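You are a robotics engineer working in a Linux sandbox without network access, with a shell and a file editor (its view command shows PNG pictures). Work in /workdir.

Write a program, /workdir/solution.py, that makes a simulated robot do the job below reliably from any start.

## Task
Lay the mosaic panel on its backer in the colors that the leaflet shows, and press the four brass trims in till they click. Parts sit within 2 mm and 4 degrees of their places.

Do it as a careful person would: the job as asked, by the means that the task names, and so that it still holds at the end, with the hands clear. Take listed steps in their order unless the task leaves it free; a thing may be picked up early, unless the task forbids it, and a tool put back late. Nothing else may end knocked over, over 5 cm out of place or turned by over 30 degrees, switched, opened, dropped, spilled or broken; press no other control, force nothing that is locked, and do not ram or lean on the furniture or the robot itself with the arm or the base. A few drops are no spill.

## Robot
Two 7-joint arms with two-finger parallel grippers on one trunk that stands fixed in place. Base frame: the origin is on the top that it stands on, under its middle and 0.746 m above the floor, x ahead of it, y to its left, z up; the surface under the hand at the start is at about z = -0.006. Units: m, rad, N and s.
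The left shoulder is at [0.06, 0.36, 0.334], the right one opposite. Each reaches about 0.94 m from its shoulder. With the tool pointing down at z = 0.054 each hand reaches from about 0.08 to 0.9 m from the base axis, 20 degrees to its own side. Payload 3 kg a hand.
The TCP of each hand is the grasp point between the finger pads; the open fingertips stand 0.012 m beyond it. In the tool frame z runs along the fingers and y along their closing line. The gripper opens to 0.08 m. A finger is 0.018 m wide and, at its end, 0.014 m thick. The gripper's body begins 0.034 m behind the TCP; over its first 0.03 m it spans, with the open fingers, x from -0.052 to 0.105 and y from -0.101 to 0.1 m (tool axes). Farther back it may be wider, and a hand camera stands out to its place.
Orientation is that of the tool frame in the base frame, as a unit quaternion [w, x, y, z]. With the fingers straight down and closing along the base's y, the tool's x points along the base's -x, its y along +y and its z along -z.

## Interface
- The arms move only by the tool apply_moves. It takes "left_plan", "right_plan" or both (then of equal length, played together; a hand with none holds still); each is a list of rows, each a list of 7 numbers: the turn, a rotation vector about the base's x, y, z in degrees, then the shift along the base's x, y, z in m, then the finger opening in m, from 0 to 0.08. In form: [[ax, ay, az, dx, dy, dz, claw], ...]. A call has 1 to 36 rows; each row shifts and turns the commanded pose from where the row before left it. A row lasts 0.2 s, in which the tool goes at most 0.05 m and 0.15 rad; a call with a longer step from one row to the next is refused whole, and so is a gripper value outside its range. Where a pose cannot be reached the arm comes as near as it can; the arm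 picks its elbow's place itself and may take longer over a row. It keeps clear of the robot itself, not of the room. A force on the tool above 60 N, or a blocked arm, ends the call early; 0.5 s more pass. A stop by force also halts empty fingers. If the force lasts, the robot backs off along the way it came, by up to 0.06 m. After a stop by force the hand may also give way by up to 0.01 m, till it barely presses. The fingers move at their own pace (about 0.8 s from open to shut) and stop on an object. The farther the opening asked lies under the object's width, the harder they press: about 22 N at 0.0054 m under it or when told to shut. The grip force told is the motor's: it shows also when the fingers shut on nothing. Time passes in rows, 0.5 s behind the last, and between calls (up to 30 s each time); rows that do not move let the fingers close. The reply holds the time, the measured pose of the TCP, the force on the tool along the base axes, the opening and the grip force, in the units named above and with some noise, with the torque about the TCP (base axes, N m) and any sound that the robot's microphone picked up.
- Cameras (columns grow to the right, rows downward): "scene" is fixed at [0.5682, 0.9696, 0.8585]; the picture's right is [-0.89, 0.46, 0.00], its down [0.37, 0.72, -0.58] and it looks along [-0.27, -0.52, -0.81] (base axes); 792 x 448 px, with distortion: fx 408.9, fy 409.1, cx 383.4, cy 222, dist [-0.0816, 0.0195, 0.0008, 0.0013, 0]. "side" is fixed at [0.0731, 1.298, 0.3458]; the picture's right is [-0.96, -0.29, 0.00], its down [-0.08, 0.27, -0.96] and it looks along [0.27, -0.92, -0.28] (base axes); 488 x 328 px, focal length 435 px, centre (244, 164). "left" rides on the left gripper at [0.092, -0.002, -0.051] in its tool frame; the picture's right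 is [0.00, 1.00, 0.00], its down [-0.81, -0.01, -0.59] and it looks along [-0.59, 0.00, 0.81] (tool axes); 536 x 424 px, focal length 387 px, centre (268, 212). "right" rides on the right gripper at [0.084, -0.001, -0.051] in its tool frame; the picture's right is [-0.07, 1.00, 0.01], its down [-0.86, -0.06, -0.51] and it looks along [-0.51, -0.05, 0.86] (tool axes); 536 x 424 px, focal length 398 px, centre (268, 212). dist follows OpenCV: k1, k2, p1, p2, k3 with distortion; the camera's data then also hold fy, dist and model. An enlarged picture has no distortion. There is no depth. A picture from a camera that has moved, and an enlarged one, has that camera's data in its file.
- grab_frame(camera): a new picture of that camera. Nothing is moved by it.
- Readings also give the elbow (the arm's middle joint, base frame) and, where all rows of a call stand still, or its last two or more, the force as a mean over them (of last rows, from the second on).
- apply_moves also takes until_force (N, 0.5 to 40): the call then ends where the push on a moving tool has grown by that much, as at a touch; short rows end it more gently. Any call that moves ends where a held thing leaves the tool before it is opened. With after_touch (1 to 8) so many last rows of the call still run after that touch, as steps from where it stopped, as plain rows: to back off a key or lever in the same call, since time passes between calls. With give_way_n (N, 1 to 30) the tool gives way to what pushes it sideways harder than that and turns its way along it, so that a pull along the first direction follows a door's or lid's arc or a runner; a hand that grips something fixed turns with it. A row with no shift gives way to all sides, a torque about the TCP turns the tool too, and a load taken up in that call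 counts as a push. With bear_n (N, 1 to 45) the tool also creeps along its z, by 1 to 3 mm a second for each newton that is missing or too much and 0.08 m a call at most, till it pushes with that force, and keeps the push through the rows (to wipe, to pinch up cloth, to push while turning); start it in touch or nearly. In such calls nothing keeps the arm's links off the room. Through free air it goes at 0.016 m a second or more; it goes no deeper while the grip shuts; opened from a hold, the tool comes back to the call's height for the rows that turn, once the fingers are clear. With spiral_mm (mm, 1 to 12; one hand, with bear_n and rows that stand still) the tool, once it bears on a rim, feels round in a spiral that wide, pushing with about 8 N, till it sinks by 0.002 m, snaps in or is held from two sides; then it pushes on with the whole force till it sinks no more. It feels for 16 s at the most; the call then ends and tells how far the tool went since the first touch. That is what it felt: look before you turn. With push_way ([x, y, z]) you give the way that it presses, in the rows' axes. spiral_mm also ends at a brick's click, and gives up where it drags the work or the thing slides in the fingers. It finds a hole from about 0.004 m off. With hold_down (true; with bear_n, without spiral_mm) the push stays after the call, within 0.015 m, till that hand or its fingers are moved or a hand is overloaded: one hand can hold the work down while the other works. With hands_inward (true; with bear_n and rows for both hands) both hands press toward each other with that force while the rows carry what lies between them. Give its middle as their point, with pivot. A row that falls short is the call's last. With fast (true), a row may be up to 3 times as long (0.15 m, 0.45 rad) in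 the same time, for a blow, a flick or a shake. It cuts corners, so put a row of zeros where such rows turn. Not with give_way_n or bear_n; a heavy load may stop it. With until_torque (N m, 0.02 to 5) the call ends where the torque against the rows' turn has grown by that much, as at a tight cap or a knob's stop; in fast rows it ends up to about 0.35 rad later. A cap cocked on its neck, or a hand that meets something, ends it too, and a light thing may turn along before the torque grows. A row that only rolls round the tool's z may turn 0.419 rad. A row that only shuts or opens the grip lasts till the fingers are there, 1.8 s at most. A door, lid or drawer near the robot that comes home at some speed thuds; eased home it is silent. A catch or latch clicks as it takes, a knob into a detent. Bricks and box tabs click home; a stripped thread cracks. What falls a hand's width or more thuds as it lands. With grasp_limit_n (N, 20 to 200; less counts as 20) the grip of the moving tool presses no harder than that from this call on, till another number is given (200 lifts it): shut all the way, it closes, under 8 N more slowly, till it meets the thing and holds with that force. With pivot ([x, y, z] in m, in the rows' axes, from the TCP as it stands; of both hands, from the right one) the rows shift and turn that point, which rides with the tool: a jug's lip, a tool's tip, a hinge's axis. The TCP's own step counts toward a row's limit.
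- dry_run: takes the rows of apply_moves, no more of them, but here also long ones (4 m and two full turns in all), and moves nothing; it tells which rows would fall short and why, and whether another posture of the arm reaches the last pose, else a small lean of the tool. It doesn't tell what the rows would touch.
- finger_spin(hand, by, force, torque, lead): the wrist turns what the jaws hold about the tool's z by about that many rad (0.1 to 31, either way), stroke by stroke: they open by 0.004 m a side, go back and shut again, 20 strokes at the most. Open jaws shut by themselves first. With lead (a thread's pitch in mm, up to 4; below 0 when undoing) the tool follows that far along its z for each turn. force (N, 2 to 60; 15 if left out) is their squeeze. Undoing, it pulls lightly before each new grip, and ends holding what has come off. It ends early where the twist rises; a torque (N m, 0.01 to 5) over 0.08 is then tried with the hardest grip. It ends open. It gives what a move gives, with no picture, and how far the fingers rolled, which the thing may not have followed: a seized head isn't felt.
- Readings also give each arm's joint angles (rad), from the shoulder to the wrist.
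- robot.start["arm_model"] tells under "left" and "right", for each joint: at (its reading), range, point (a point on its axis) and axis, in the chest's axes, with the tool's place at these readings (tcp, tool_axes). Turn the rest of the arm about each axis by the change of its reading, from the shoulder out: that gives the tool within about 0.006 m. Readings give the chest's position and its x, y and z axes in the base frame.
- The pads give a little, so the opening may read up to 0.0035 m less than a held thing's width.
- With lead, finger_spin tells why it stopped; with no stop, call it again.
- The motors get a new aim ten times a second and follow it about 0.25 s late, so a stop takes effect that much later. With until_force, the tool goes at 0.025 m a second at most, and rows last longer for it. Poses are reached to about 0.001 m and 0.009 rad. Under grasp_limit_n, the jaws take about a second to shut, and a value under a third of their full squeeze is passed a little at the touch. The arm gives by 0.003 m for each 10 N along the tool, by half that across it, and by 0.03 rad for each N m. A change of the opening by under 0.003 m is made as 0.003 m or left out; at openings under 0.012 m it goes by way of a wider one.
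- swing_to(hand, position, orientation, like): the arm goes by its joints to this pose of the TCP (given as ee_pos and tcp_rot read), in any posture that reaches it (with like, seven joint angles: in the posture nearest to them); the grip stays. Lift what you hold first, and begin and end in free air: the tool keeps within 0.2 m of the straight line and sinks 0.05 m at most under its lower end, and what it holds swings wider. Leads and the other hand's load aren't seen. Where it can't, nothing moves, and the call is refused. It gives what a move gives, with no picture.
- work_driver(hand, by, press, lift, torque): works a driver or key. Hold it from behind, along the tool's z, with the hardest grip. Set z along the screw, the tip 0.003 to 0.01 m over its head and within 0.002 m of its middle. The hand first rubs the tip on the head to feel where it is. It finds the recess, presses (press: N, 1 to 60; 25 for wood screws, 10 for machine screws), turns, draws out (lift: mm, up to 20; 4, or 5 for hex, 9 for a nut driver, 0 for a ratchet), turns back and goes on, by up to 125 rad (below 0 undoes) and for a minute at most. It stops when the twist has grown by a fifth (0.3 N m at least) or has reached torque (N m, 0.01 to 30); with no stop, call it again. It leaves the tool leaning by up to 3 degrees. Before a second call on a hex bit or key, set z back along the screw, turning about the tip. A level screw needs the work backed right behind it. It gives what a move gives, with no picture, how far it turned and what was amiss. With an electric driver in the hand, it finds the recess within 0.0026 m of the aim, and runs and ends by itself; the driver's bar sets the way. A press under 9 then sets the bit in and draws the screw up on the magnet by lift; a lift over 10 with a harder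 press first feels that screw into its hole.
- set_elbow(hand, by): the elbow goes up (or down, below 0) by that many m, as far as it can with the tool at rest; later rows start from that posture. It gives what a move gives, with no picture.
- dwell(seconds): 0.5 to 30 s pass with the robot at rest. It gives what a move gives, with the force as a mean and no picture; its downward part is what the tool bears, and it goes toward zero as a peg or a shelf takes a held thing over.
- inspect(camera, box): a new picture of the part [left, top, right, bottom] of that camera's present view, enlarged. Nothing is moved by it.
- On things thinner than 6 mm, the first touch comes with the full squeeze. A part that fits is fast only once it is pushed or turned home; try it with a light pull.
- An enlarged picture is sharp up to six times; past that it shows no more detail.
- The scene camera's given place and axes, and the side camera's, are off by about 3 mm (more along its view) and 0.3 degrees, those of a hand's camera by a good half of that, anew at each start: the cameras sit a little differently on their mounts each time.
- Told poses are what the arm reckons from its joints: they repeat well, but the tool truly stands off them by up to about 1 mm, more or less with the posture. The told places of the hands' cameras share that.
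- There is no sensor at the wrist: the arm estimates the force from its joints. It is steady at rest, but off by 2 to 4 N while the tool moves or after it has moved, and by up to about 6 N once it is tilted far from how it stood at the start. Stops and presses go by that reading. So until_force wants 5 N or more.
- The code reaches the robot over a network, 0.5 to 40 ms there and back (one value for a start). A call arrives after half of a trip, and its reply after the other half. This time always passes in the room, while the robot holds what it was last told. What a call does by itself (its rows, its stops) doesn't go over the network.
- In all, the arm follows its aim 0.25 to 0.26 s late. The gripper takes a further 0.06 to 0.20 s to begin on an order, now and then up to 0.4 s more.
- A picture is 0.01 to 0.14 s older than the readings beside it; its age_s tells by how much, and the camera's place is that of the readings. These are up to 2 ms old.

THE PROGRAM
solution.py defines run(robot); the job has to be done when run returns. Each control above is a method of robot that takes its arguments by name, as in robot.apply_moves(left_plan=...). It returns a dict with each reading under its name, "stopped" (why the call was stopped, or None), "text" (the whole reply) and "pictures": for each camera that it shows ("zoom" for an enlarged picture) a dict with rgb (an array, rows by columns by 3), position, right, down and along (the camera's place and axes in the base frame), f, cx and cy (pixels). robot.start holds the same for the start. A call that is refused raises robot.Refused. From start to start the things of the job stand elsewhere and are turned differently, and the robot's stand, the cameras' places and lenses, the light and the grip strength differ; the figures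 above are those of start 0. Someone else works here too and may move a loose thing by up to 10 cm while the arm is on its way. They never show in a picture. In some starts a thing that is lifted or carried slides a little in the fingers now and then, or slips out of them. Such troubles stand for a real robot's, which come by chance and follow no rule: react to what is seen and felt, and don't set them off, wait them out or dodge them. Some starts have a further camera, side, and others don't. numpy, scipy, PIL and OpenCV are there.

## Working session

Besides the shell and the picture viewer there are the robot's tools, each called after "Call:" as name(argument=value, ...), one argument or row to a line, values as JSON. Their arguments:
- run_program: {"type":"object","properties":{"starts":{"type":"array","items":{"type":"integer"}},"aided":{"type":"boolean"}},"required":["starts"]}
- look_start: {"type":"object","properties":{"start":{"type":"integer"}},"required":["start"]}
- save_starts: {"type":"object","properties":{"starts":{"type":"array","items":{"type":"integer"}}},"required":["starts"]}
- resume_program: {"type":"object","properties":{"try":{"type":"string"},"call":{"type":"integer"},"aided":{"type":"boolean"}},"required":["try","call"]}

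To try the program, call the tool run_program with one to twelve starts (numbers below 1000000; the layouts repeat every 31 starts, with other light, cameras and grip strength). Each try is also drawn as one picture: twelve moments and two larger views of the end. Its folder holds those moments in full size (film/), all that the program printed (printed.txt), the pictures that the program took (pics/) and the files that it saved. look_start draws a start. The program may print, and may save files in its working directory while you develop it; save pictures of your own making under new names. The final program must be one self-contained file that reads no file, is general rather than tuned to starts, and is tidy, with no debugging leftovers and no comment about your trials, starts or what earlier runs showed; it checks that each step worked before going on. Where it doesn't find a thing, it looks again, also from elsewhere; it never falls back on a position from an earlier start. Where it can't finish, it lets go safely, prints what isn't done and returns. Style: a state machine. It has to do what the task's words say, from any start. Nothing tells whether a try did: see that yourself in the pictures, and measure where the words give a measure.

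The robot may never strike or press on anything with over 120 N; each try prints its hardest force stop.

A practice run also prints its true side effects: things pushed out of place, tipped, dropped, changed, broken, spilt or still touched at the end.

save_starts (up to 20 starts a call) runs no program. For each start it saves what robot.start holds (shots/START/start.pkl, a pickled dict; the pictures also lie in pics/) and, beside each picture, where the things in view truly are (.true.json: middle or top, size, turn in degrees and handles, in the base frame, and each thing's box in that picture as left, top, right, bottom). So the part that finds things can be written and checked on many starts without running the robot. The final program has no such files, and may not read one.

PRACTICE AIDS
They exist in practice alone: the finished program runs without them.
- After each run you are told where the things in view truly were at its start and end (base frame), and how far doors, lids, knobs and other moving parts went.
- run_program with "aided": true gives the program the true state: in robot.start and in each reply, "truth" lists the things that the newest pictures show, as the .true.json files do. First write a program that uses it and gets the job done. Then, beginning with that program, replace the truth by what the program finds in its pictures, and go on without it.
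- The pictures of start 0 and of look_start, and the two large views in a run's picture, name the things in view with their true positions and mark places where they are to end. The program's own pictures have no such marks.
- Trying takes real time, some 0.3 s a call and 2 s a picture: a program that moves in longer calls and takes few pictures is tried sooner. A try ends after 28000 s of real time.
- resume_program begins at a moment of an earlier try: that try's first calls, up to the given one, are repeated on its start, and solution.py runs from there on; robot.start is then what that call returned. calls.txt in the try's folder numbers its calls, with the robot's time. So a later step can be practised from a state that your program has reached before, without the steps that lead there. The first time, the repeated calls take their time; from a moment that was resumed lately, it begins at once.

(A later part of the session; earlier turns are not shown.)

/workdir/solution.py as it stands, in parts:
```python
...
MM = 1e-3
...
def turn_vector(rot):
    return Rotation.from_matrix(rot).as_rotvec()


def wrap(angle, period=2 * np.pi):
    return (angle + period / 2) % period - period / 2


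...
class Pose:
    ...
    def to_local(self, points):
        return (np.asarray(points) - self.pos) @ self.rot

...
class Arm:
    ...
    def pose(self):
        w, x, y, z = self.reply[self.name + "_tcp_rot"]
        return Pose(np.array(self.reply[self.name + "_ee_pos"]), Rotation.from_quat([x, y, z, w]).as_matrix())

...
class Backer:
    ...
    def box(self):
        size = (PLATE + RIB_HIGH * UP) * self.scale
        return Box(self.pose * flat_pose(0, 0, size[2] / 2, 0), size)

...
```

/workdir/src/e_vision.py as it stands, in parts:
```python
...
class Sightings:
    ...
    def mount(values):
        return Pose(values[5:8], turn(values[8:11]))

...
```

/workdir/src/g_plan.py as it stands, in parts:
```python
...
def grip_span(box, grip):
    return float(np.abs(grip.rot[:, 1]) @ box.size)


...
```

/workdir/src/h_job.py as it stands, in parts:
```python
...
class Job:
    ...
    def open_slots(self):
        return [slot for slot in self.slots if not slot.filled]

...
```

```bash
cd /workdir && cat src/f_find.py src/g_plan.py
```

```text
def find_stands(views, backer):
    """The line where the mat ends at the feet of the stands, as arrays of y and x."""
    step, (x, y, table) = 3 * MM, backer.pose.pos
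    points = grid(flat_pose(x + 0.14, y, table, 0), 0.16, 0.54, step)
    feet = []
    for view in views:
        shade = np.log((view.colours(points) + 1) / mat_colour(view, backer))
        other = (shade[..., 0] - shade[..., 1] > 0.12) | (np.abs(shade[..., 1]) > 0.5)
        seen = view.sees(points, [backer.box])
        stand = ndimage.binary_opening(ndimage.binary_fill_holes(other & seen), np.ones((16, 16)))
        first = stand.argmax(1)
        before = np.arange(len(first)), np.maximum(first - 2, 0)
        feet.append(np.where((first > 2) & view.sees(points[before]), points[0, first, 0], np.nan))
    feet = np.array(feet)
    known = np.isfinite(feet).any(0)
    if known.sum() < 30:
        raise Setback("the leaflet stands were not seen")
    foot_y, foot_x = points[known, 0, 1], np.nanmedian(feet[:, known], 0)
    slope = np.median((foot_x[25:] - foot_x[:-25]) / (foot_y[25:] - foot_y[:-25]))
    beyond = foot_x - slope * foot_y
    beyond = np.clip(ndimage.median_filter(beyond, 15), *np.median(beyond) + [-0.04, 0.04])
    return foot_y, slope * foot_y + ndimage.minimum_filter(beyond, 25) - step


def mat_colour(view, backer):
    _, y, table = aim_point(view, backer.pose.pos[2])
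    area = grid(flat_pose(backer.pose.pos[0] - 0.06, y, table, 0), 0.14, 0.25, 0.01).reshape(-1, 3)
    colour = view.usual_colour(area[np.abs(area[:, 1] - backer.pose.pos[1]) < 0.47], [backer.box])
    if colour is None:
        raise Setback("the mat is out of sight")
    return colour


def colour_gap(tint, pattern):
    """How unlike two colours are. Lightness counts little, as gloss changes it."""
    red, green, blue = np.subtract(tint, pattern)
    return float(np.linalg.norm([red - green, green - blue, (red + green + blue) / 10]))


def top_colour(view, box):
    return view.usual_colour(grid(box.pose * flat_pose(0, 0, box.size[2] / 2, 0), *box.size[:2] * 0.35, 2 * MM))


def find_parts(view, sizes, middle, radius, grey, wanted):
    """The parts that lie on the level of the point middle and within radius of it, where wanted(box) allows them."""
    parts, high = [], np.mean([size[2] for size in sizes.values()])
    for score, kind, pose in rectangles(view, middle + high * UP, radius, sizes, 2 * MM, 0.12, 0.55):
        box = Box(pose.raised(sizes[kind][2] / 2 - high), sizes[kind])
        if wanted(box) and all(box.gap(part.box) > -4 * MM for part in parts):
            box, fit = fit_box(view, box, 4 * MM, (5 * MM, 5 * MM, FIXED, FIXED, FIXED, 0.1))
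            colour = top_colour(view, box)
            if score + fit > 1.25 and colour is not None:
                parts.append(Part(kind, box, colour / grey, score + fit))
    return parts


def merge_parts(sightings, slots):
    """One part for each of the slots that it can fill, out of sightings that may repeat or contradict each other."""
    parts = []
    for part in sorted(sightings, key=lambda part: -part.score):
        same = next((other for other in parts if part.box.gap(other.box) < -4 * MM), None)
        if same is None:
            parts.append(part)
        elif same.kind == part.kind:
            same.tint = min(same.tint, part.tint, key=sum)
    cost = np.array([[colour_gap(part.tint, TINTS[slot.colour]) - 0.2 * part.score if part.kind == slot.kind else 9
                      for slot in slots] for part in parts]).reshape(len(parts), len(slots))
    pairs = [(i, j) for i, j in zip(*linear_sum_assignment(np.minimum(cost, 0))) if cost[i, j] < 0]
    return [replace(parts[i], colour=slots[j].colour) for i, j in pairs]


def brass_frames(rgb):
    """The corners, clockwise, of the closed brass frames in a picture."""
    rgb = cv2.GaussianBlur(rgb, (0, 0), 0.7) / np.percentile(rgb, 97, (0, 1))
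    brass = (rgb[..., :2].min(2) - rgb[..., 2] > 0.24 * rgb.max(2) + 0.02).astype(np.uint8)
    brass = cv2.morphologyEx(brass, cv2.MORPH_CLOSE, np.ones((5, 5)))
    frames = []
    for contour in cv2.findContours(brass, cv2.RETR_EXTERNAL, cv2.CHAIN_APPROX_SIMPLE)[0]:
        hull = cv2.convexHull(contour)
        if cv2.contourArea(contour) > max(1500, 0.85 * cv2.contourArea(hull), 0.035 * cv2.arcLength(hull, True) ** 2):
            corners = cv2.approxPolyN(hull, 4).reshape(4, 2).astype(np.float32)
            frames.append(corners if cv2.contourArea(corners, True) > 0 else corners[::-1])
    return frames


def read_figure(rgb, corners):
    """The rows of (kind, colour) in the leaflet's figure of the finished panel, or None if it is unclear."""
    margin, half = 30, (FIELD / 2 + (CHANNEL + SIZES["long trim"][1]) / 2) / MM
    middle = half + margin
    upright = np.float32(middle + half * [[-1, -1], [1, -1], [1, 1], [-1, 1]])
    turned = np.array([cv2.warpPerspective(rgb, cv2.getPerspectiveTransform(np.roll(corners, k, 0), upright),
                                           (2 * middle).astype(int)) for k in range(4)])

    def patch(figure, left, top, right, bottom):
        (left, top), (right, bottom) = np.round(middle + [[left, top], [right, bottom]]).astype(int)
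        return figure[top:bottom, left:right]

    def mark(figure):
        red, green, blue = patch(figure, -25, half[1], 25, half[1] + 18).mean(1).T
        return np.max(red - green - np.abs(green - blue))

    figure = max(turned / np.percentile(turned[0], 80, (0, 1)), key=mark)
    layouts = [kinds for count in (3, 4) for kinds in itertools.product(TILES, repeat=count)
               if abs(sum(SIZES[kind][0] + JOINT for kind in kinds) - FIELD[0]) < MM]

    def reading(number, kinds):
        row, worst, y = [], 0.0, (number - ROWS // 2) * ROW_PITCH / MM
        joints = (np.cumsum([0] + [SIZES[kind][0] + JOINT for kind in kinds]) - FIELD[0] / 2) / MM
        for kind, (left, right) in zip(kinds, itertools.pairwise(joints)):
            inks = np.median(patch(figure, left + 9, y - 4, right - 9, y + 4), 0)
            gap, colour = min((max(colour_gap(ink, INKS[colour]) for ink in inks), colour) for colour in INKS)
            row.append((kind, colour))
            worst = max(worst, gap)
        return worst, tuple(row)

    gaps, rows = zip(*(min(reading(number, kinds) for kinds in layouts) for number in range(ROWS)))
    return rows if max(gaps) < 0.16 and mark(figure) > 0.02 else None


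def read_leaflet(view):
    """The readings of all figures of the finished panel that a view shows."""
    return [rows for corners in brass_frames(view.rgb) if (rows := read_figure(view.rgb, corners))]


# --------------------------------------------------------------------------
# Planning: which part goes in next, and what has to be moved for it
# --------------------------------------------------------------------------

HOVER = 21 * MM                   # the hand pauses this far over its work
PLAY = 3 * MM                     # between an open finger and the part
LEANS = np.radians([0, 20, -20, 35, -35])


@dataclass(frozen=True, eq=False)
class Move:
    """An arm takes a part to a goal on the table or in a slot, or drags a part or (with no part) the backer."""
    arm: Arm
    part: Part | None
    grip: Pose                    # the tool in the frame of the thing's box
    goal: Box
    start: np.ndarray             # the posture over the thing
    end: np.ndarray               # the posture over the goal
    cost: float
    slot: Slot | None = None
    drags: bool = False


def grip_pose(box, yaw, lean=0.0, along=0.0):
    """The tool in a box's frame, with the fingertips at the box's top."""
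    return tool_pose([along, 0, box.size[2] / 2], yaw, lean) * flat_pose(0, 0, -TIP, 0)


def grip_span(box, grip):
    return float(np.abs(grip.rot[:, 1]) @ box.size)


def finger_room(box, grip):
    """The patch of table that the open fingers need."""
    size = np.array([FINGER_WIDE + 0.04 * np.sin(grip.tilt), grip_span(box, grip) + 2 * (PLAY + FINGER_THICK), 0])
    return Box(box.pose * flat_pose(*grip.pos, grip.yaw), size).grown(1.5 * MM)


def half_turns(box):
    return [box, Box(box.pose * flat_pose(0, 0, 0, np.pi), box.size)]


def sweep(box, goal):
    way = goal.pose.pos - box.pose.pos
    count = int(np.linalg.norm(way) / 0.01) + 1
    return [box.shifted(way * step / count) for step in range(1, count + 1)]


def meets(box, others, margin=0.0):
    return any(box.gap(other) < margin for other in others)


class Planner:
    """Finds the next move for the things as they lie now."""

    def __init__(self, arms, backer, parts, bench):
        self.arms, self.backer, self.parts, self.bench = arms, backer, parts, bench
        self.room = arms[0].room
        self.known = {}

    def reach(self, arm, tool):
        """The postures from which an arm can come down to a pose, and their strain."""
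        key = (arm, *np.round(tool.pos, 3), *np.round(tool.rot, 2).flat)
            self.known[key] = arm.postures([tool.raised(-6 * MM), tool.raised(HOVER)], MM)

    def can_grip(self, arm, box):
        return any(len(self.reach(arm, way.pose * grip_pose(box, 0))[0]) for way in half_turns(box))

    def layers(self, slot, backer):
        """The arms that can lay a part into the slot."""
        return [arm for arm in self.arms if self.can_grip(arm, backer.seat(slot))]

    def link(self, arm, part, grip, goal, **more):
        """The move that brings a part or the backer to a goal in the easiest postures, or None."""
        box = part.box if part else self.backer.box
        starts, start_strain = self.reach(arm, box.pose * grip)
        ends, end_strain = self.reach(arm, goal.pose * grip) if len(starts) else (starts, start_strain)
        if not len(ends):
            return None
        apart = np.abs(starts[:, None] - ends).max(2)
        cost = (start_strain + 0.2 * np.abs(starts - arm.joints).max(1))[:, None] + end_strain + 0.6 * apart
        i, j = np.unravel_index(cost.argmin(), cost.shape)
        if more.get("drags") and apart[i, j] > 0.9:
            return None
        return Move(arm, part, grip, goal, starts[i], ends[j], cost[i, j], **more)

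    def best(self, part, grips, goals, **more):
        moves = [self.link(arm, part, grip, goal, **more) for arm in self.arms for grip in grips for goal in goals]
        return min(filter(None, moves), key=lambda move: move.cost, default=None)

    def others(self, part):
        return [self.backer.box] + [other.box for other in self.parts if other is not part]

    def next_move(self, slots):
        """The next move toward filling one of these slots."""
        for part in self.parts:
            if part.box.bottom > self.room.table + 4 * MM:
                return self.first_step(lambda: self.carries(part, self.arms, []))
        ready = [slot for slot in slots if self.layers(slot, self.backer)]
        if not ready:
            return self.first_step(lambda: self.slides(slots))
        pairs = [(part, slot) for slot in ready for part in self.parts if part.fits(slot)]
        if not pairs:
            raise Setback(f"no {ready[0]} is to be seen")
        moves = [self.best(part, [grip_pose(part.box, yaw) for yaw in (0, np.pi)],
                           half_turns(self.backer.seat(slot)), slot=slot)
                 for part, slot in pairs if not meets(finger_room(part.box, grip_pose(part.box, 0)), self.others(part))]
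        return min(filter(None, moves), key=lambda move: move.cost, default=None) or self.first_step(
            lambda: (way for part, slot in pairs for way in self.shifts(part, self.layers(slot, self.backer), [])))

    # Making room. A way is a move with the patches of table that have to be free for it.

    def first_step(self, ways):
        for spare in range(4):
            if move := self.unblock(ways(), spare, [], []):
                return move
        raise Setback("there is no room to get at the next part or its place")

    def unblock(self, ways, spare, keep_free, waiting):
        """The first move of the first of the ways for which no more than spare other parts have to be moved."""
        tried = set()
        for move, patches in ways:
            blockers = tuple(part for part in self.parts if part is not move.part and meets(part.box, patches))
            if not blockers:
                return move
            if len(blockers) <= spare and blockers not in tried and not set(blockers) & set(waiting):
                tried.add(blockers)
                steps = [self.unblock(self.shifts(part, self.arms, keep_free + patches), spare - len(blockers),
                                      keep_free + patches, [*waiting, move.part]) for part in blockers]
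                if all(steps):
                    return steps[0]
        return None

    def shifts(self, part, takers, keep_free):
        """Ways to bring a part to where one of the takers can grip it squarely."""
        yield from self.carries(part, takers, keep_free)
        yield from self.drags(part, takers, keep_free)

    def spots(self, part, keep_free):
        """Free places on the table for a part, the nearest first."""
        points = grid(self.bench.pose, *self.bench.size[:2] / 2, 0.02).reshape(-1, 3)
        others, lift = self.others(part), part.box.size[2] / 2 * UP
        for point in sorted(points, key=lambda point: np.linalg.norm(point - part.box.pose.pos)):
            others.sort(key=lambda box: np.linalg.norm(box.pose.pos - point))
            for yaw in (0, np.pi / 2):
                box = Box(Pose(point + lift, turn_z(self.backer.pose.yaw + yaw)), part.box.size)
                inside = np.abs(self.bench.pose.to_local(box.corners()))[:, :2] < self.bench.size[:2] / 2
                if (inside.all() and self.room.stand_gap(box) > 0.05 and not meets(box, others, 24 * MM)
                        and not meets(box, keep_free, 6 * MM)):
                    yield box

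    def carries(self, part, takers, keep_free):
        box = part.box
        yaws = [0, np.pi] + [np.pi / 2, -np.pi / 2] * bool(box.size[0] + 2 * PLAY < FULL_OPEN)
        alongs = [0] + [0.25 * box.size[0], -0.25 * box.size[0]] * bool(box.size[0] + 2 * PLAY >= FULL_OPEN)
        spots = None
        for lean, along in itertools.product(LEANS[:3], alongs):
            for pair in itertools.batched(yaws, 2):
                grips = [grip_pose(box, yaw, lean, along) for yaw in pair]
                patches = [finger_room(box, grip) for grip in grips if box.bottom < self.room.table + 4 * MM]
                if meets(self.backer.box, patches) or not self.best(part, grips, [box]):
                    continue
                spots = spots or list(self.spots(part, keep_free))
                moves = (self.best(part, grips, half_turns(spot)) for spot in spots
                         if any(self.can_grip(arm, spot) for arm in takers))
                nearest = list(itertools.islice(filter(None, moves), 8))
                if nearest:
                    yield min(nearest, key=lambda move: move.cost), patches

    def press_on(self, part, goal):
        """The move that drags a part or the backer to a goal under the shut fingers, or None."""
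        for along, lean in itertools.product((0, 0.3, -0.3) if part else (0,), LEANS):
            grips = [grip_pose(goal, yaw, lean, along * goal.size[0]) for yaw in np.arange(8) * np.pi / 4]
            if move := self.best(part, grips, [goal], drags=True):
                return move
        return None

    def drags(self, part, takers, keep_free):
        box = part.box
        for distance, heading in itertools.product((0.012, 0.025, 0.04, 0.06, 0.09, 0.12), np.arange(8) * np.pi / 4):
            goal = box.shifted(distance * turn_z(box.pose.yaw + heading)[:, 0])
            patches = [*sweep(box, goal), finger_room(goal, grip_pose(goal, 0)).grown(4 * MM)]
            if (meets(self.backer.box, patches, 2 * MM) or meets(goal, keep_free, 6 * MM)
                    or self.room.stand_gap(goal) < 0.02 or self.bench.gap(Box(goal.pose, 0 * UP)) > 0):
                continue
            arms = takers if any(self.can_grip(arm, box) for arm in takers) else self.arms
            if any(self.can_grip(arm, goal) for arm in arms) and (move := self.press_on(part, goal)):
                yield move, patches

    def slides(self, slots):
        """Ways to slide the backer so that the hand has room over the slots: over all, else over one."""
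        ways = sorted(itertools.product(np.arange(-7, 8) * 0.01, np.arange(-3, 4) * 0.02, [0]), key=np.linalg.norm)
        for enough, way in itertools.product((all, any), np.array(ways[1:])):
            stops = [Backer(self.backer.pose.shifted(way * (1 + more / np.linalg.norm(way))), self.backer.scale)
                     for more in (0, 5 * MM)]
            goal = stops[1].box
            if (self.room.stand_gap(goal) > min(5 * MM, self.room.stand_gap(self.backer.box))
                    and enough(all(self.layers(slot, stop) for stop in stops) for slot in slots)
                    and (move := self.press_on(None, goal))):
                yield move, [patch.grown(2 * MM) for patch in sweep(self.backer.box, goal)]

    def slides_by(self, way):
        """Ways to slide the backer by most of a way."""
        for share in (0.85, 0.7, 0.5, 0.3):
            goal = self.backer.box.shifted(share * way)
            if self.room.stand_gap(goal) > 5 * MM and (move := self.press_on(None, goal)):
                yield move, []
```

```bash
cd /workdir && cat src/h_job.py; cat dev.py tplan.py mklay.py
```

```text
# --------------------------------------------------------------------------
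# The job
# --------------------------------------------------------------------------

SIDEWAYS, ALL_ROUND = np.radians([90, -90]), np.radians(np.arange(0, 360, 45))
STEEP = np.radians(-25)           # with this lean a hand's camera looks nearly straight down
GAUGE_VIEWS = ((90, 0, 0.24), (90, -25, 0.17), (180, 0, 0.26), (-90, 0, 0.16), (-90, -25, 0.27),
               (-135, 0, 0.3), (-110, 10, 0.24), (135, 0, 0.3))     # yaw, lean, distance
TILE_GRIP, TRIM_GRIP = 3.5 * MM, 4.5 * MM         # how far down its sides the fingers hold a part
MOST_SETBACKS, MOST_MOVES = 9, 25                 # with no slot filled in between


class Job:
    """The state machine. Each state is a method that returns the next state.

    clear > find > scout > gauge > survey > choose, and from there:
        pick > place > seat or latch > choose      lays a tile or a trim
        pick > put > choose, or drag > choose      makes room
        inspect > finish                           when all slots are filled
    A Setback in any state leads to let_go and from there to a fresh look at the table.
    """

    def __init__(self, robot):
        self.robot, self.room = robot, Room()
        self.arms = left, right = [Arm(robot, name, self.room) for name in HANDS]
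        left.other, right.other = right, left
        self.backer = self.bench = self.mat_tint = self.move = self.slot = None
        self.slots, self.parts = [], []
        self.slid = np.zeros(3)                   # how far the robot has slid the backer
        self.setbacks = self.moves = 0
        self.inspected = False

    def run(self):
        state = self.clear
        while state:
            try:
                state = state()
            except (Setback, self.robot.Refused) as trouble:
                print(f"{state.__name__}: {trouble}")
                self.setbacks += 1
                state = self.let_go

    # Looking

    def look(self, point, distance, yaws, leans, arm=None, near=None):
        """A view of a point from the handiest of the given sides."""
        options = []
        for one, yaw, (rank, lean) in itertools.product([arm] if arm else self.arms, yaws, enumerate(leans)):
            for q, strain in zip(*one.vantage(np.asarray(point, float), distance, yaw, lean)):
                way = np.abs(q - one.joints).max() if near is None else 4 * np.abs(q - near).max()
                options.append((strain + 0.3 * way + 0.6 * rank, one, q))
        if not options:
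            raise Setback("no camera can be brought there")
        _, arm, q = min(options, key=lambda option: option[0])
        arm.go(q)
        return arm.snap()

    def scan(self, ys):
        """Views from high above along the table; after each setback they are taken from a little elsewhere."""
        dx, dy = 0.04 * np.sin(2.4 * self.setbacks), 0.08 * np.sin(1.3 * self.setbacks)
        for arm in self.arms:
            arm.set_fingers(FULL_OPEN)
        for y in ys:
            with suppress(Setback):
                yield self.look([0.3 + dx, y + dy, self.room.table], 0.46, SIDEWAYS, [STEEP, 0])

    def grey(self, view):
        """How the backer's grey looks in a view."""
        return mat_colour(view, self.backer) / self.mat_tint

    def sizes(self, kinds):
        return {kind: SIZES[kind] * self.backer.scale for kind in kinds}

    def open_slots(self):
        return [slot for slot in self.slots if not slot.filled]

    def track_backer(self, arm=None):
        """Look at the whole backer and bring its pose up to date. Gives the view."""
        view = self.look(self.backer.box.pose.pos, 0.36, ALL_ROUND, [STEEP, 0], arm)
        for reach in (4 * MM, 12 * MM):
            backer, score = fit_backer(view, self.backer, self.slots, [], reach, (reach, FIXED, 8 * reach, FIXED))
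            if score > 0.55:
                self.backer = backer
                return view
        raise Setback("the backer is not where it was")

    def track_part(self, part, arm, near):
        """Look at a part from close by and bring its pose up to date."""
        box = part.box
        leans = [0, STEEP, -STEEP] if part.kind in TILES else [STEEP, 0, -STEEP]
        view = self.look(box.pose.pos, 0.1 + 0.95 * box.size[0], box.pose.yaw + ALL_ROUND, leans, arm, near)
        found = find_parts(view, {part.kind: box.size}, box.pose.pos - box.size[2] / 2 * UP, box.size[0] / 2 + 0.04,
                           self.grey(view), lambda other: np.linalg.norm(other.pose.pos - box.pose.pos) < 0.02)
        if not found or colour_gap(found[0].tint, TINTS[part.colour]) > 0.35:
            raise Setback(f"the {part.colour} {part.kind} is not where it was")
        part.box = found[0].box
        return float(np.abs(part.box.pose.pos - box.pose.pos).max())

    # States: getting to know the table

    def clear(self):
        """Lift both hands over the leaflet stands and take them aside."""
        for arm in self.arms:
            arm.rise(max(0.0, 0.36 - arm.pose.pos[2]))
        for arm in self.arms:
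            arm.park()
        return self.find

    def find(self):
        """Search the table for the backer, outward from its last place or from the middle."""
        first = self.backer.pose.pos[1] if self.backer else 0.05
        for view in self.scan(first + 0.14 * np.array([0, -1, 1, 2, 3, -2, -3, 4, -4, 5, -5])):
            if backer := find_backer(view, self.room.table):
                if self.bench:
                    self.backer = Backer(backer.pose, self.backer.scale)
                    return self.survey
                self.backer = backer
                self.mat_tint = mat_colour(view, backer) / view.usual_colour(backer.face())
                return self.scout
        raise Setback("the backer is nowhere to be seen")

    def scout(self):
        """See where the leaflet stands begin, and read the leaflet."""
        y = self.backer.pose.pos[1]
        views = list(self.scan(y + np.linspace(0.36, -0.36, 5)))
        self.room.foot_y, self.room.foot_x = find_stands(views, self.backer)
        readings = [rows for view in views for rows in read_leaflet(view)]
        for at in y + np.array([-0.2, -0.1, 0.1, 0.3, -0.4]):
            rows = max(readings, key=readings.count, default=None)
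            if readings.count(rows) > 1:
                self.slots = make_slots(rows)
                return self.gauge
            readings += read_leaflet(self.look([self.room.foot(at), at, 0.05], 0.38, ALL_ROUND[3:6], [0]))
        raise Setback("the leaflet cannot be read")

    def gauge(self):
        """Measure the backer's size and height, and how the cameras truly sit on the hands."""
        postures = {arm: [] for arm in self.arms}
        for arm, (yaw, lean, distance) in itertools.product(self.arms, GAUGE_VIEWS):
            q, strain = arm.vantage(self.backer.box.pose.pos, distance, *np.radians([yaw, lean]))
            postures[arm] += [q[strain.argmin()]] if len(q) else []

        def views_of(arm):
            for q in postures[arm][:5]:
                arm.go(q)
                yield arm.snap()

        first, second = sorted(self.arms, key=lambda arm: np.linalg.norm(arm.model.shoulder - self.backer.pose.pos))
        views = list(views_of(first))
        _, backer = calibrate(views, self.backer, (0.02, 0.02, 0.05, 0.03))
        crest = backer.to_world([0, ROW_PITCH / 2, PLATE[2] + RIB_HIGH])
        error = self.feel(first, crest, backer.pose.yaw + np.delete(ALL_ROUND, [0, 4]), 12 * MM)
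        first.rise(0.04)
        if abs(error) > 5 * MM:
            raise Setback("the backer is not at the height at which it was seen")
        first.mount, self.backer = calibrate(views, backer.changed([0, 0, error, 0, 0]), (0.02, 0.3 * MM, 0.05, 0.03))
        self.room.table = self.backer.pose.pos[2]
        if len(postures[second]) > 1:
            second.mount, _ = calibrate(list(views_of(second)), self.backer, (0.7 * MM, 0.5 * MM, 0.003, 0.001))
        self.bench = Box(flat_pose(0.37, self.backer.pose.pos[1] + 0.03, self.room.table, 0), np.array([0.5, 0.8, 0]))
        return self.survey

    def feel(self, arm, point, yaws, depth):
        """Touch down on a point with the shut fingers; gives how much higher than the point they stop."""
        poses = [tool_pose(point + TIP * UP, yaw) for yaw in yaws]
        q, strain = map(np.concatenate, zip(*(arm.postures([pose, pose.raised(HOVER)]) for pose in poses)))
        if not len(q):
            raise Setback("the hand has no room there")
        arm.set_fingers(0)
        arm.go(q[np.argmin(strain + 0.3 * np.abs(q - arm.joints).max(1))])
        return arm.touch(point[2] - depth) - point[2]

    def survey(self):
        """Find the backer again, and a loose part for each open slot: on the table or else fallen on the backer."""
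        try:
            above = self.track_backer()
        except Setback:
            self.setbacks += 1
            return self.find if self.setbacks < MOST_SETBACKS else self.finish
        slots, backer, y = self.open_slots(), self.backer, self.bench.pose.pos[1]
        sizes, laid = self.sizes({slot.kind for slot in slots}), [backer.seat(s) for s in self.slots if s.filled]

        def on_table(box):
            return box.gap(backer.box) > -4 * MM and self.room.stand_gap(box) > -0.015 and abs(box.pose.pos[1] - y) < 0.53

        def on_backer(box):
            return box.gap(backer.box) < 0 and all(np.linalg.norm((box.pose.pos - seat.pose.pos)[:2]) > 4 * MM
                                                   for seat in laid)

        sightings = []
        for stations in (np.linspace(-0.39, 0.36, 6), np.linspace(0.44, -0.46, 7)) if slots else ():
            for view in self.scan(y + stations):
                sightings += find_parts(view, sizes, aim_point(view, self.room.table), 0.33, self.grey(view), on_table)
            self.parts = merge_parts(sightings, slots)
            if len(self.parts) == len(slots):
                break
        return self.choose

    def choose(self):
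        """Decide on the next move: the leaflet's steps go in their order, then the backer goes back to its place."""
        planner, slots = Planner(self.arms, self.backer, self.parts, self.bench), self.open_slots()
        self.moves += 1
        if self.moves > MOST_MOVES:
            return self.finish
        if slots:
            self.move = planner.next_move([slot for slot in slots if slot.step == slots[0].step])
        elif np.linalg.norm(self.slid) > 0.025:
            self.move = planner.first_step(lambda: planner.slides_by(-self.slid))
        else:
            return self.inspect
        return self.drag if self.move.drags else self.pick

    # States: moving things

    def pick(self):
        """Grip the chosen part and lift it."""
        move, arm, part = self.move, self.move.arm, self.move.part
        span, planned = grip_span(part.box, move.grip), part.box
        arm.set_fingers(span + 2 * PLAY)
        if self.track_part(part, arm, move.start) > 4 * MM:
            return self.choose
        box = part.box = min(half_turns(part.box), key=lambda way: abs(wrap(way.pose.yaw - planned.pose.yaw)))
        arm.aim((box.pose * move.grip).raised(HOVER - box.size[2]), move.start)
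        floor = arm.touch(box.bottom - 6 * MM)
        if floor > box.bottom + 3 * MM + FINGER_WIDE / 2 * np.sin(move.grip.tilt):
            raise Setback("something lies under the fingers")
        box = box.shifted((floor - box.bottom) * UP) if move.slot else box
        depth = TILE_GRIP if part.kind in TILES else TRIM_GRIP
        arm.rise_to(box.top - depth if move.slot else floor + 2 * MM)
        arm.set_fingers(0)
        seen = arm.pose.to_local(box.pose.pos) * [1, 0, 1]
        arm.load = Box(Pose(seen, move.grip.rot.T), box.size)
        arm.rise(self.room.table + PASSING_HEIGHT + 6 * MM - box.bottom)
        self.check_grip()
        self.parts.remove(part)
        return self.place if move.slot else self.put

    def check_grip(self):
        if not -4 * MM < self.move.arm.width - grip_span(self.move.goal, self.move.grip) < 1.5 * MM:
            raise Setback(f"the {self.move.part.kind} is not held as it should be")

    def put(self):
        """Set the held part down at its new place on the table."""
        move = self.move
        self.set_down(move.arm, move.goal, move.end)
        self.parts.append(replace(move.part, box=move.goal))
        return self.choose

    def set_down(self, arm, goal, like):
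        arm.aim((goal.pose * arm.load.pose.inverse()).raised(HOVER), like)
        expected = arm.tip - HOVER
        if arm.width < 4 * MM or arm.touch(expected - 6 * MM) > expected + 5 * MM:
            raise Setback("the part did not come down on the table")
        self.release(arm)
        arm.rise(0.05)

    @staticmethod
    def release(arm):
        arm.set_fingers(arm.width + 2 * PLAY + MM)
        arm.load = None

    def drag(self):
        """Slide a part or the backer over the mat under the shut fingers."""
        move, arm, part = self.move, self.move.arm, self.move.part
        before = part.box if part else self.backer.box
        box = self.track(move.start)
        if np.linalg.norm(box.pose.pos - before.pose.pos) > 4 * MM:
            return self.choose
        arm.set_fingers(0)
        arm.aim((before.pose * move.grip).shifted(box.pose.pos - before.pose.pos + 16 * MM * UP), move.start)
        arm.touch(box.top - 8 * MM)
        arm.press(6 if part else 18)
        jammed = arm.play(arm.rows(move.goal.pose.pos - box.pose.pos, speed=0.025), until_force=20 if part else 35)
        arm.rise(0.05)
        if part:
            part.box = move.goal
        else:
            self.backer = Backer(self.backer.pose.shifted(move.goal.pose.pos - box.pose.pos), self.backer.scale)
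            self.slid += move.goal.pose.pos - box.pose.pos
        if jammed:
            raise Setback("it would not slide")
        arm.set_fingers(FULL_OPEN)
        after = self.track(move.end)
        self.slid += 0 if part else after.pose.pos - move.goal.pose.pos
        return self.choose

    def track(self, near):
        """The box of the thing that is being moved, as it is seen now."""
        if self.move.part:
            self.track_part(self.move.part, self.move.arm, near)
            return self.move.part.box
        self.track_backer(self.move.arm)
        return self.backer.box

    def place(self):
        """Bring the held part over its slot, line it up by sight and let it down."""
        move, arm, slot = self.move, self.move.arm, self.move.slot
        arm.aim((move.goal.pose * arm.load.pose.inverse()).raised(HOVER), move.end)
        view = arm.snap()
        self.check_grip()
        held, held_score = fit_box(view, Box(arm.pose * arm.load.pose, arm.load.size), 6 * MM,
                                   (5 * MM, 0.4 * MM, 0.4 * MM, 0.003, 0.01, 0.005))
        backer, score = fit_backer(view, self.backer, self.slots, [held.grown(MM)], 1.6 * MM,
                                   (1.5 * MM, 0.5 * MM, 0.005, FIXED))
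        if score < 0.5:
            raise Setback("the backer is not where it was")
        if held_score < 0.4:
            raise Setback(f"the {slot.kind} has shifted in the fingers")
        self.backer = Backer(flat_pose(*backer.pose.pos[:2], self.room.table, backer.pose.yaw), backer.scale)
        seat = self.backer.seat(slot)
        level = arm.tip - (held.bottom - seat.bottom)
        arm.aim(tool_pose(arm.pose.pos + (seat.pose.pos - held.pose.pos) * [1, 1, 0],
                          arm.pose.yaw + wrap(seat.pose.yaw - arm.pose.yaw, np.pi)), arm.joints)
        arm.clicked = False
        lack = arm.touch(level - 5 * MM) - level
        if lack > (6.5 * MM if slot.kind in TILES else 1.5 * MM) and not arm.clicked:
            raise Setback(f"the {slot.kind} does not go down into its place")
        if slot.kind in TILES:
            arm.rise_to(arm.tip + 1.2 * MM)
        self.release(arm)
        return self.seat if slot.kind in TILES else self.latch

    def seat(self):
        """Wipe over the tile, which pushes a raised edge in, and feel whether it lies flush."""
        arm, slot = self.move.arm, self.move.slot
        top = self.backer.seat(slot).top
        arm.rise_to(max(arm.tip, top + 1.3 * MM))
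        arm.set_fingers(0)
        if arm.width > 4 * MM:
            raise Setback(f"the {slot} stands proud")
        arm.rise(4 * MM)
        if abs(arm.touch(top - 4 * MM) - top) > 1.6 * MM:
            raise Setback(f"the {slot} does not lie flush")
        return self.done_with(slot)

    def latch(self):
        """Press on the trim, ever harder, till it has clicked."""
        arm, slot = self.move.arm, self.move.slot
        top = self.backer.seat(slot).top
        arm.rise(top + 7 * MM - arm.tip)
        arm.set_fingers(0)
        arm.touch(top - 4 * MM)
        for force in (12, 12, 12, 10):
            arm.press(force)
            if arm.clicked:
                break
        if not arm.clicked or abs(arm.tip - top) > 1.6 * MM:
            raise Setback(f"the {slot} has not clicked")
        return self.done_with(slot)

    def done_with(self, slot):
        slot.filled = True
        self.setbacks = self.moves = 0
        self.move.arm.rise(0.045)
        return self.choose

    # States: ending

    def inspect(self):
        """Compare the finished panel with the leaflet."""
        view = self.track_backer()
        self.inspected = True
        return self.finish

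    def let_go(self):
        """After a setback: put down what is held and lift the hands."""
        for arm in self.arms:
            if arm.load and arm.width > 4 * MM:
                with suppress(Setback, self.robot.Refused):
                    arm.rise(max(0.0, self.room.table + 0.06 - arm.tip))
                    self.set_down(arm, self.move.part.box, self.move.start)
            with suppress(Setback, self.robot.Refused):
                if arm.load and arm.width > 4 * MM:
                    arm.touch(self.room.table - 5 * MM)
            with suppress(self.robot.Refused):
                self.release(arm)
                arm.rise(max(0.0, self.room.table + 0.07 - arm.tip))
        if self.setbacks >= MOST_SETBACKS:
            return self.finish
        return self.survey if self.bench else self.find

    def finish(self):
        for arm in self.arms:
            with suppress(Setback, self.robot.Refused):
                arm.park()
        if self.inspected:
            print("The mosaic is laid and all four trims have clicked.")
        else:
            print("Not done:", ", ".join(map(str, self.open_slots())) or "the last check" if self.slots else "the panel")


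def run(robot):
    Job(robot).run()
import glob,pickle,sys,time
exec(''.join(open(f).read() for f in sorted(glob.glob('/workdir/src/*.py'))))
np.set_printoptions(precision=4,suppress=True,linewidth=200)
I=Pose(np.zeros(3),np.eye(3))
def rpose(r,h):
    w,x,y,z=r[h+'_tcp_rot']; return Pose(np.array(r[h+'_ee_pos']),Rotation.from_quat([x,y,z,w]).as_matrix())
def load(d):
    D=pickle.load(open(d+'/data.pkl','rb')); V=[]
    for e in D['data']:
        h=e['hand']; t=rpose(e['reply'],h)
        v=View(e['pic'],I,[b.grown(0.003) for b in finger_boxes(t,e['reply'][h+'_gripper_width'])]); v.tag=e['tag']; v.hand=h; v.tool=t; V.append(v)
    return V,D['truth']
def draw(view,found=(),boxes=(),k=1):
    im=cv2.resize(view.rgb[:,:,::-1].astype(np.uint8),None,fx=k,fy=k,interpolation=cv2.INTER_CUBIC)
    for s in found:
        if s.view is view:
            for p,w in zip(s.pixels,s.weights): cv2.circle(im,tuple(np.round((p*k-.5)*16).astype(int).tolist()),20,(0,int(255*w),int(255*(1-w))),-1,cv2.LINE_AA,4)
    for b in boxes:
        c=view.project(b.corners())*k-.5
        if np.abs(c).max()>5000: continue
        for i,j in itertools.combinations(range(8),2):
            if np.count_nonzero(CORNERS[i]+CORNERS[j])==2: cv2.line(im,tuple(np.round(c[i]*16).astype(int).tolist()),tuple(np.round(c[j]*16).astype(int).tolist()),(255,0,255),1,cv2.LINE_AA,4)
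    return im
def mont(ims,cols,name='m1.png'):
    h=max(i.shape[0] for i in ims); w=max(i.shape[1] for i in ims)
    ims=[cv2.copyMakeBorder(i,0,h-i.shape[0],0,w-i.shape[1],0) for i in ims]
    while len(ims)%cols: ims.append(ims[0]*0)
    cv2.imwrite('/workdir/'+name,np.vstack([np.hstack(ims[i:i+cols]) for i in range(0,len(ims),cols)]))
RUNS=sorted(glob.glob('/workdir/runs/00[78]*'))
K={'s':'short tile','m':'medium tile','l':'long tile'}; C={'wh':'white','bl':'black','br':'brown','gr':'green'}
_w='lwh sbl mbr mgr lbr swh sbr mwh lbl lgr mbl sbr mbr sgr lwh'.split()
ROWS0=[[(K[w[0]],C[w[1:]]) for w in _w[3*i:3*i+3]] for i in range(5)]
def loadcal(d):
    V,T=load(d); C=pickle.load(open('/workdir/cal.pkl','rb'))
    for v in V:
        if (d,v.hand) in C: v.pose=v.told*Pose(*C[d,v.hand][:2])
    c=C[d,'left']
    return V,T,Backer(Pose(*c[2:4]),c[4])
class Stub:
    def __init__(s,i): s.start=pickle.load(open(f'/workdir/shots/{i}/start.pkl','rb'))
def arms(i,foot=0.5):
    room=Room(); room.foot_x[:]=foot; r=Stub(i); A=[Arm(r,h,room) for h in HANDS]; A[0].other,A[1].other=A[1],A[0]; return A
from dev import *
L=pickle.load(open('lay.pkl','rb'))
for f in sorted(glob.glob('runs/*/lay.pkl')): L[int(f.split('start')[1].split('/')[0])%31]=pickle.load(open(f,'rb'))
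def world(i):
    l=L[i]; A=arms(i if i<21 else 0); room=A[0].room; room.foot_y,room.foot_x=l['foot']; b=Backer(flat_pose(*l['backer'][:4]),l['backer'][4]); room.table=b.pose.pos[2]
    P=[Part(p[0],Box(flat_pose(*p[2:]),SIZES[p[0]]*b.scale),None,2,p[1]) for p in l['parts']]
    return A,b,P,Box(flat_pose(0.37,b.pose.pos[1]+0.03,room.table,0),np.array([0.5,0.8,0]))
def sim(A,b,P,bench,verbose=True):
    S=make_slots(ROWS0); b0=b; n=0; T=time.time()
    for k in range(70):
        o=[s for s in S if not s.filled]
        if not o: break
        t=time.time()
        try: m=Planner(A,b,P,bench).next_move([s for s in o if s.step==o[0].step])
        except Setback as e: print('  FAIL',[str(s) for s in o if s.step==o[0].step],e,'%.1fs'%(time.time()-t)); break
        box=m.part.box if m.part else b.box
        if not m.slot:
            n+=1
            if verbose: print('  step',o[0].step,m.arm.name,'drag' if m.drags else 'carry',m.part and (m.part.colour+' '+m.part.kind),box.pose.pos[:2].round(3),(m.goal.pose.pos-box.pose.pos)[:2].round(3),'lean %.0f along %.3f cost %.1f %.1fs'%(np.degrees(m.grip.tilt),m.grip.to_world(TIP*UP)[0],m.cost,time.time()-t))
        if m.slot: m.slot.filled=True; P.remove(m.part)
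        elif m.part: m.part.box=m.goal
        else: b=Backer(b.pose.shifted(m.goal.pose.pos-box.pose.pos),b.scale)
    print('  extra',n,'left',len(o),'%.0fs'%(time.time()-T))
if __name__=='__main__':
  for i in (map(int,sys.argv[1:]) if sys.argv[1:] else sorted(L)):
    w=world(i); print(i,w[1].pose.pos,'gap %.3f'%w[0][0].room.stand_gap(w[1].box),len(w[2])); sim(*w)
from dev import *
out={}
for d in RUNS:
    V,T,b=loadcal(d); S=[v for v in V if v.tag=='survey' and abs(aim_point(v,0)[1]-b.pose.pos[1])<0.55]; table=b.pose.pos[2]
    room=Room(); room.foot_y,room.foot_x=find_stands(S,b)
    v=max(S,key=lambda v:v.sees(b.face()).sum()); mt=mat_colour(v,b)/v.usual_colour(b.face())
    sizes={k:s*b.scale for k,s in SIZES.items()}
    wanted=lambda box: box.gap(b.box)>-0.004 and room.stand_gap(box)>-0.01 and abs(box.pose.pos[1]-b.pose.pos[1])<0.5
    sg=[p for v in S for p in find_parts(v,sizes,aim_point(v,table),0.33,mat_colour(v,b)/mt,wanted)]
    P=merge_parts(sg,make_slots(ROWS0)); print(d[-7:],len(sg),len(P))
    out[int(d.split('start')[1])]=dict(foot=(room.foot_y,room.foot_x),backer=(*b.pose.pos,b.pose.yaw,b.scale),parts=[(p.kind,p.colour,*p.box.pose.pos,p.box.pose.yaw) for p in P])
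pickle.dump(out,open('lay.pkl','wb'))
```

```bash
cd /workdir && cat > dbg.py <<'EOF'


# ---- development hook ----
import pickle, time as _time
np.set_printoptions(precision=4, suppress=True, linewidth=200)
_REC = []
_JOB = []
def _t():
    j = _JOB[0]
    return max(a.reply["time_s"] for a in j.arms)
def _log(*a):
    print("   ", *a)
def _wrap(owner, name, after):
    get = owner.__getitem__ if isinstance(owner, dict) else lambda n: getattr(owner, n)
    f = get(name)
    def g(*a, **k):
        r = f(*a, **k); after(r, *a, **k); return r
    g.__name__ = name
    if isinstance(owner, dict): owner[name] = g
    else: setattr(owner, name, g)
def _pp(p): return (p.pos.copy(), p.rot.copy())
def _bx(b): return (*_pp(b.pose), b.size.copy())
def _snap(v, arm):
    j = _JOB[0]
    v.n = len(_REC)
    _REC.append(dict(state=_JOB[1], hand=arm.name, rgb=v.rgb.astype(np.uint8), told=_pp(v.told), pose=_pp(v.pose), f=v.focal, c=v.centre,
                     blockers=[_bx(b) for b in v.blockers], tool=_pp(arm.pose), load=arm.load and _bx(arm.load), t=_t(),
                     backer=j.backer and (*_pp(j.backer.pose), j.backer.scale), filled=[s.filled for s in j.slots],
                     slot=j.move and j.move.slot and j.slots.index(j.move.slot), part=j.move and j.move.part and _bx(j.move.part.box),
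                     mat_tint=j.mat_tint, truth=_TRUTH[0]))
_wrap(Arm, "snap", _snap)
_TRUTH = [None]
def _take(r, arm, reply):
    if reply.get("heard") or (r and "touch" not in str(r) and "until" not in str(r)): _log("heard", reply.get("heard"), "| stopped", str(r)[:90])
_wrap(Arm, "take", _take)
_wrap(Arm, "touch", lambda r, arm, low: _log("touch %.1f over table, %.1f over lowest" % ((r - arm.room.table) / MM, (r - low) / MM)))
def _fb(r, view, backer, slots, blockers, reach, spread):
    _log("#%d fit_backer %.2f reach %.1f d" % (view.n, r[1], reach / MM), ((r[0].pose.pos - backer.pose.pos) / MM).round(1), "%.2f deg" % np.degrees(wrap(r[0].pose.yaw - backer.pose.yaw)))
_wrap(globals(), "fit_backer", _fb)
def _fx(r, view, box, reach, spread):
    if _JOB[1] != "survey":
        _log("#%d fit_box %.2f d" % (view.n, r[1]), (box.pose.to_local(r[0].pose.pos) / MM).round(1), np.degrees(turn_vector(box.pose.rot.T @ r[0].pose.rot)).round(1))
_wrap(globals(), "fit_box", _fx)
_wrap(Job, "check_grip", lambda r, j: _log("width %.1f" % ((j.move.arm.width - grip_span(j.move.goal, j.move.grip)) / MM)))
def _state(name):
    f = getattr(Job, name)
    def g(j):
        _JOB[:] = [j, name]
        print("%6.1f %s" % (_t(), name)) if name not in ("choose",) else None
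        t = _time.process_time()
        r = f(j)
        if name == "choose" and r in (j.pick, j.drag):
            m = j.move; box = m.part.box if m.part else j.backer.box
            print("%6.1f CHOOSE" % _t(), m.arm.name, "drag" if m.drags else m.slot or "carry", m.part and m.part.kind, box.pose.pos[:2].round(3), (m.goal.pose.pos - box.pose.pos)[:2].round(3),
                  "lean %.0f cost %.1f cpu %.1f" % (np.degrees(m.grip.tilt), m.cost, _time.process_time() - t))
        if name == "gauge":
            _log("backer", j.backer.pose.pos, "%.2f deg scale %.4f" % (np.degrees(j.backer.pose.yaw), j.backer.scale), [(a.mount.pos / MM).round(1) for a in j.arms])
        if name == "survey" and r == j.choose:
            _log("parts %d of %d, cpu %.1f" % (len(j.parts), len(j.open_slots()), _time.process_time() - t))
            if len(j.open_slots()) == 19 and not hasattr(j, "_lay"):
                j._lay = 1
                pickle.dump(dict(foot=(j.room.foot_y, j.room.foot_x), backer=(*j.backer.pose.pos, j.backer.pose.yaw, j.backer.scale),
                                 parts=[(p.kind, p.colour, *p.box.pose.pos, p.box.pose.yaw) for p in j.parts]), open("lay.pkl", "wb"))
        return r
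    g.__name__ = name
    setattr(Job, name, g)
for _n in "clear find scout gauge survey choose pick put drag place seat latch inspect let_go finish".split():
    _state(_n)
class _Robot:
    def __init__(s, r): s._r = r
    def __getattr__(s, n): return getattr(s._r, n)
    def grab_frame(s, **k):
        r = s._r.grab_frame(**k); _TRUTH[0] = r.get("truth"); return r
def run(robot):
    try:
        Job(_Robot(robot)).run()
    finally:
        for e in _REC: e["rgb"] = cv2.imencode(".png", e["rgb"])[1]
        pickle.dump(_REC, open("rec.pkl", "wb"))
EOF
cat src/*.py dbg.py > solution.py && python -c "import solution"; ls runs | tail -5; ls runs/$(ls runs | tail -1)
```

```text
015_start7
016_start7
017_start7
018_start7
019_start7
calls.txt
film
film.png
pics
printed.txt
solution.py
```

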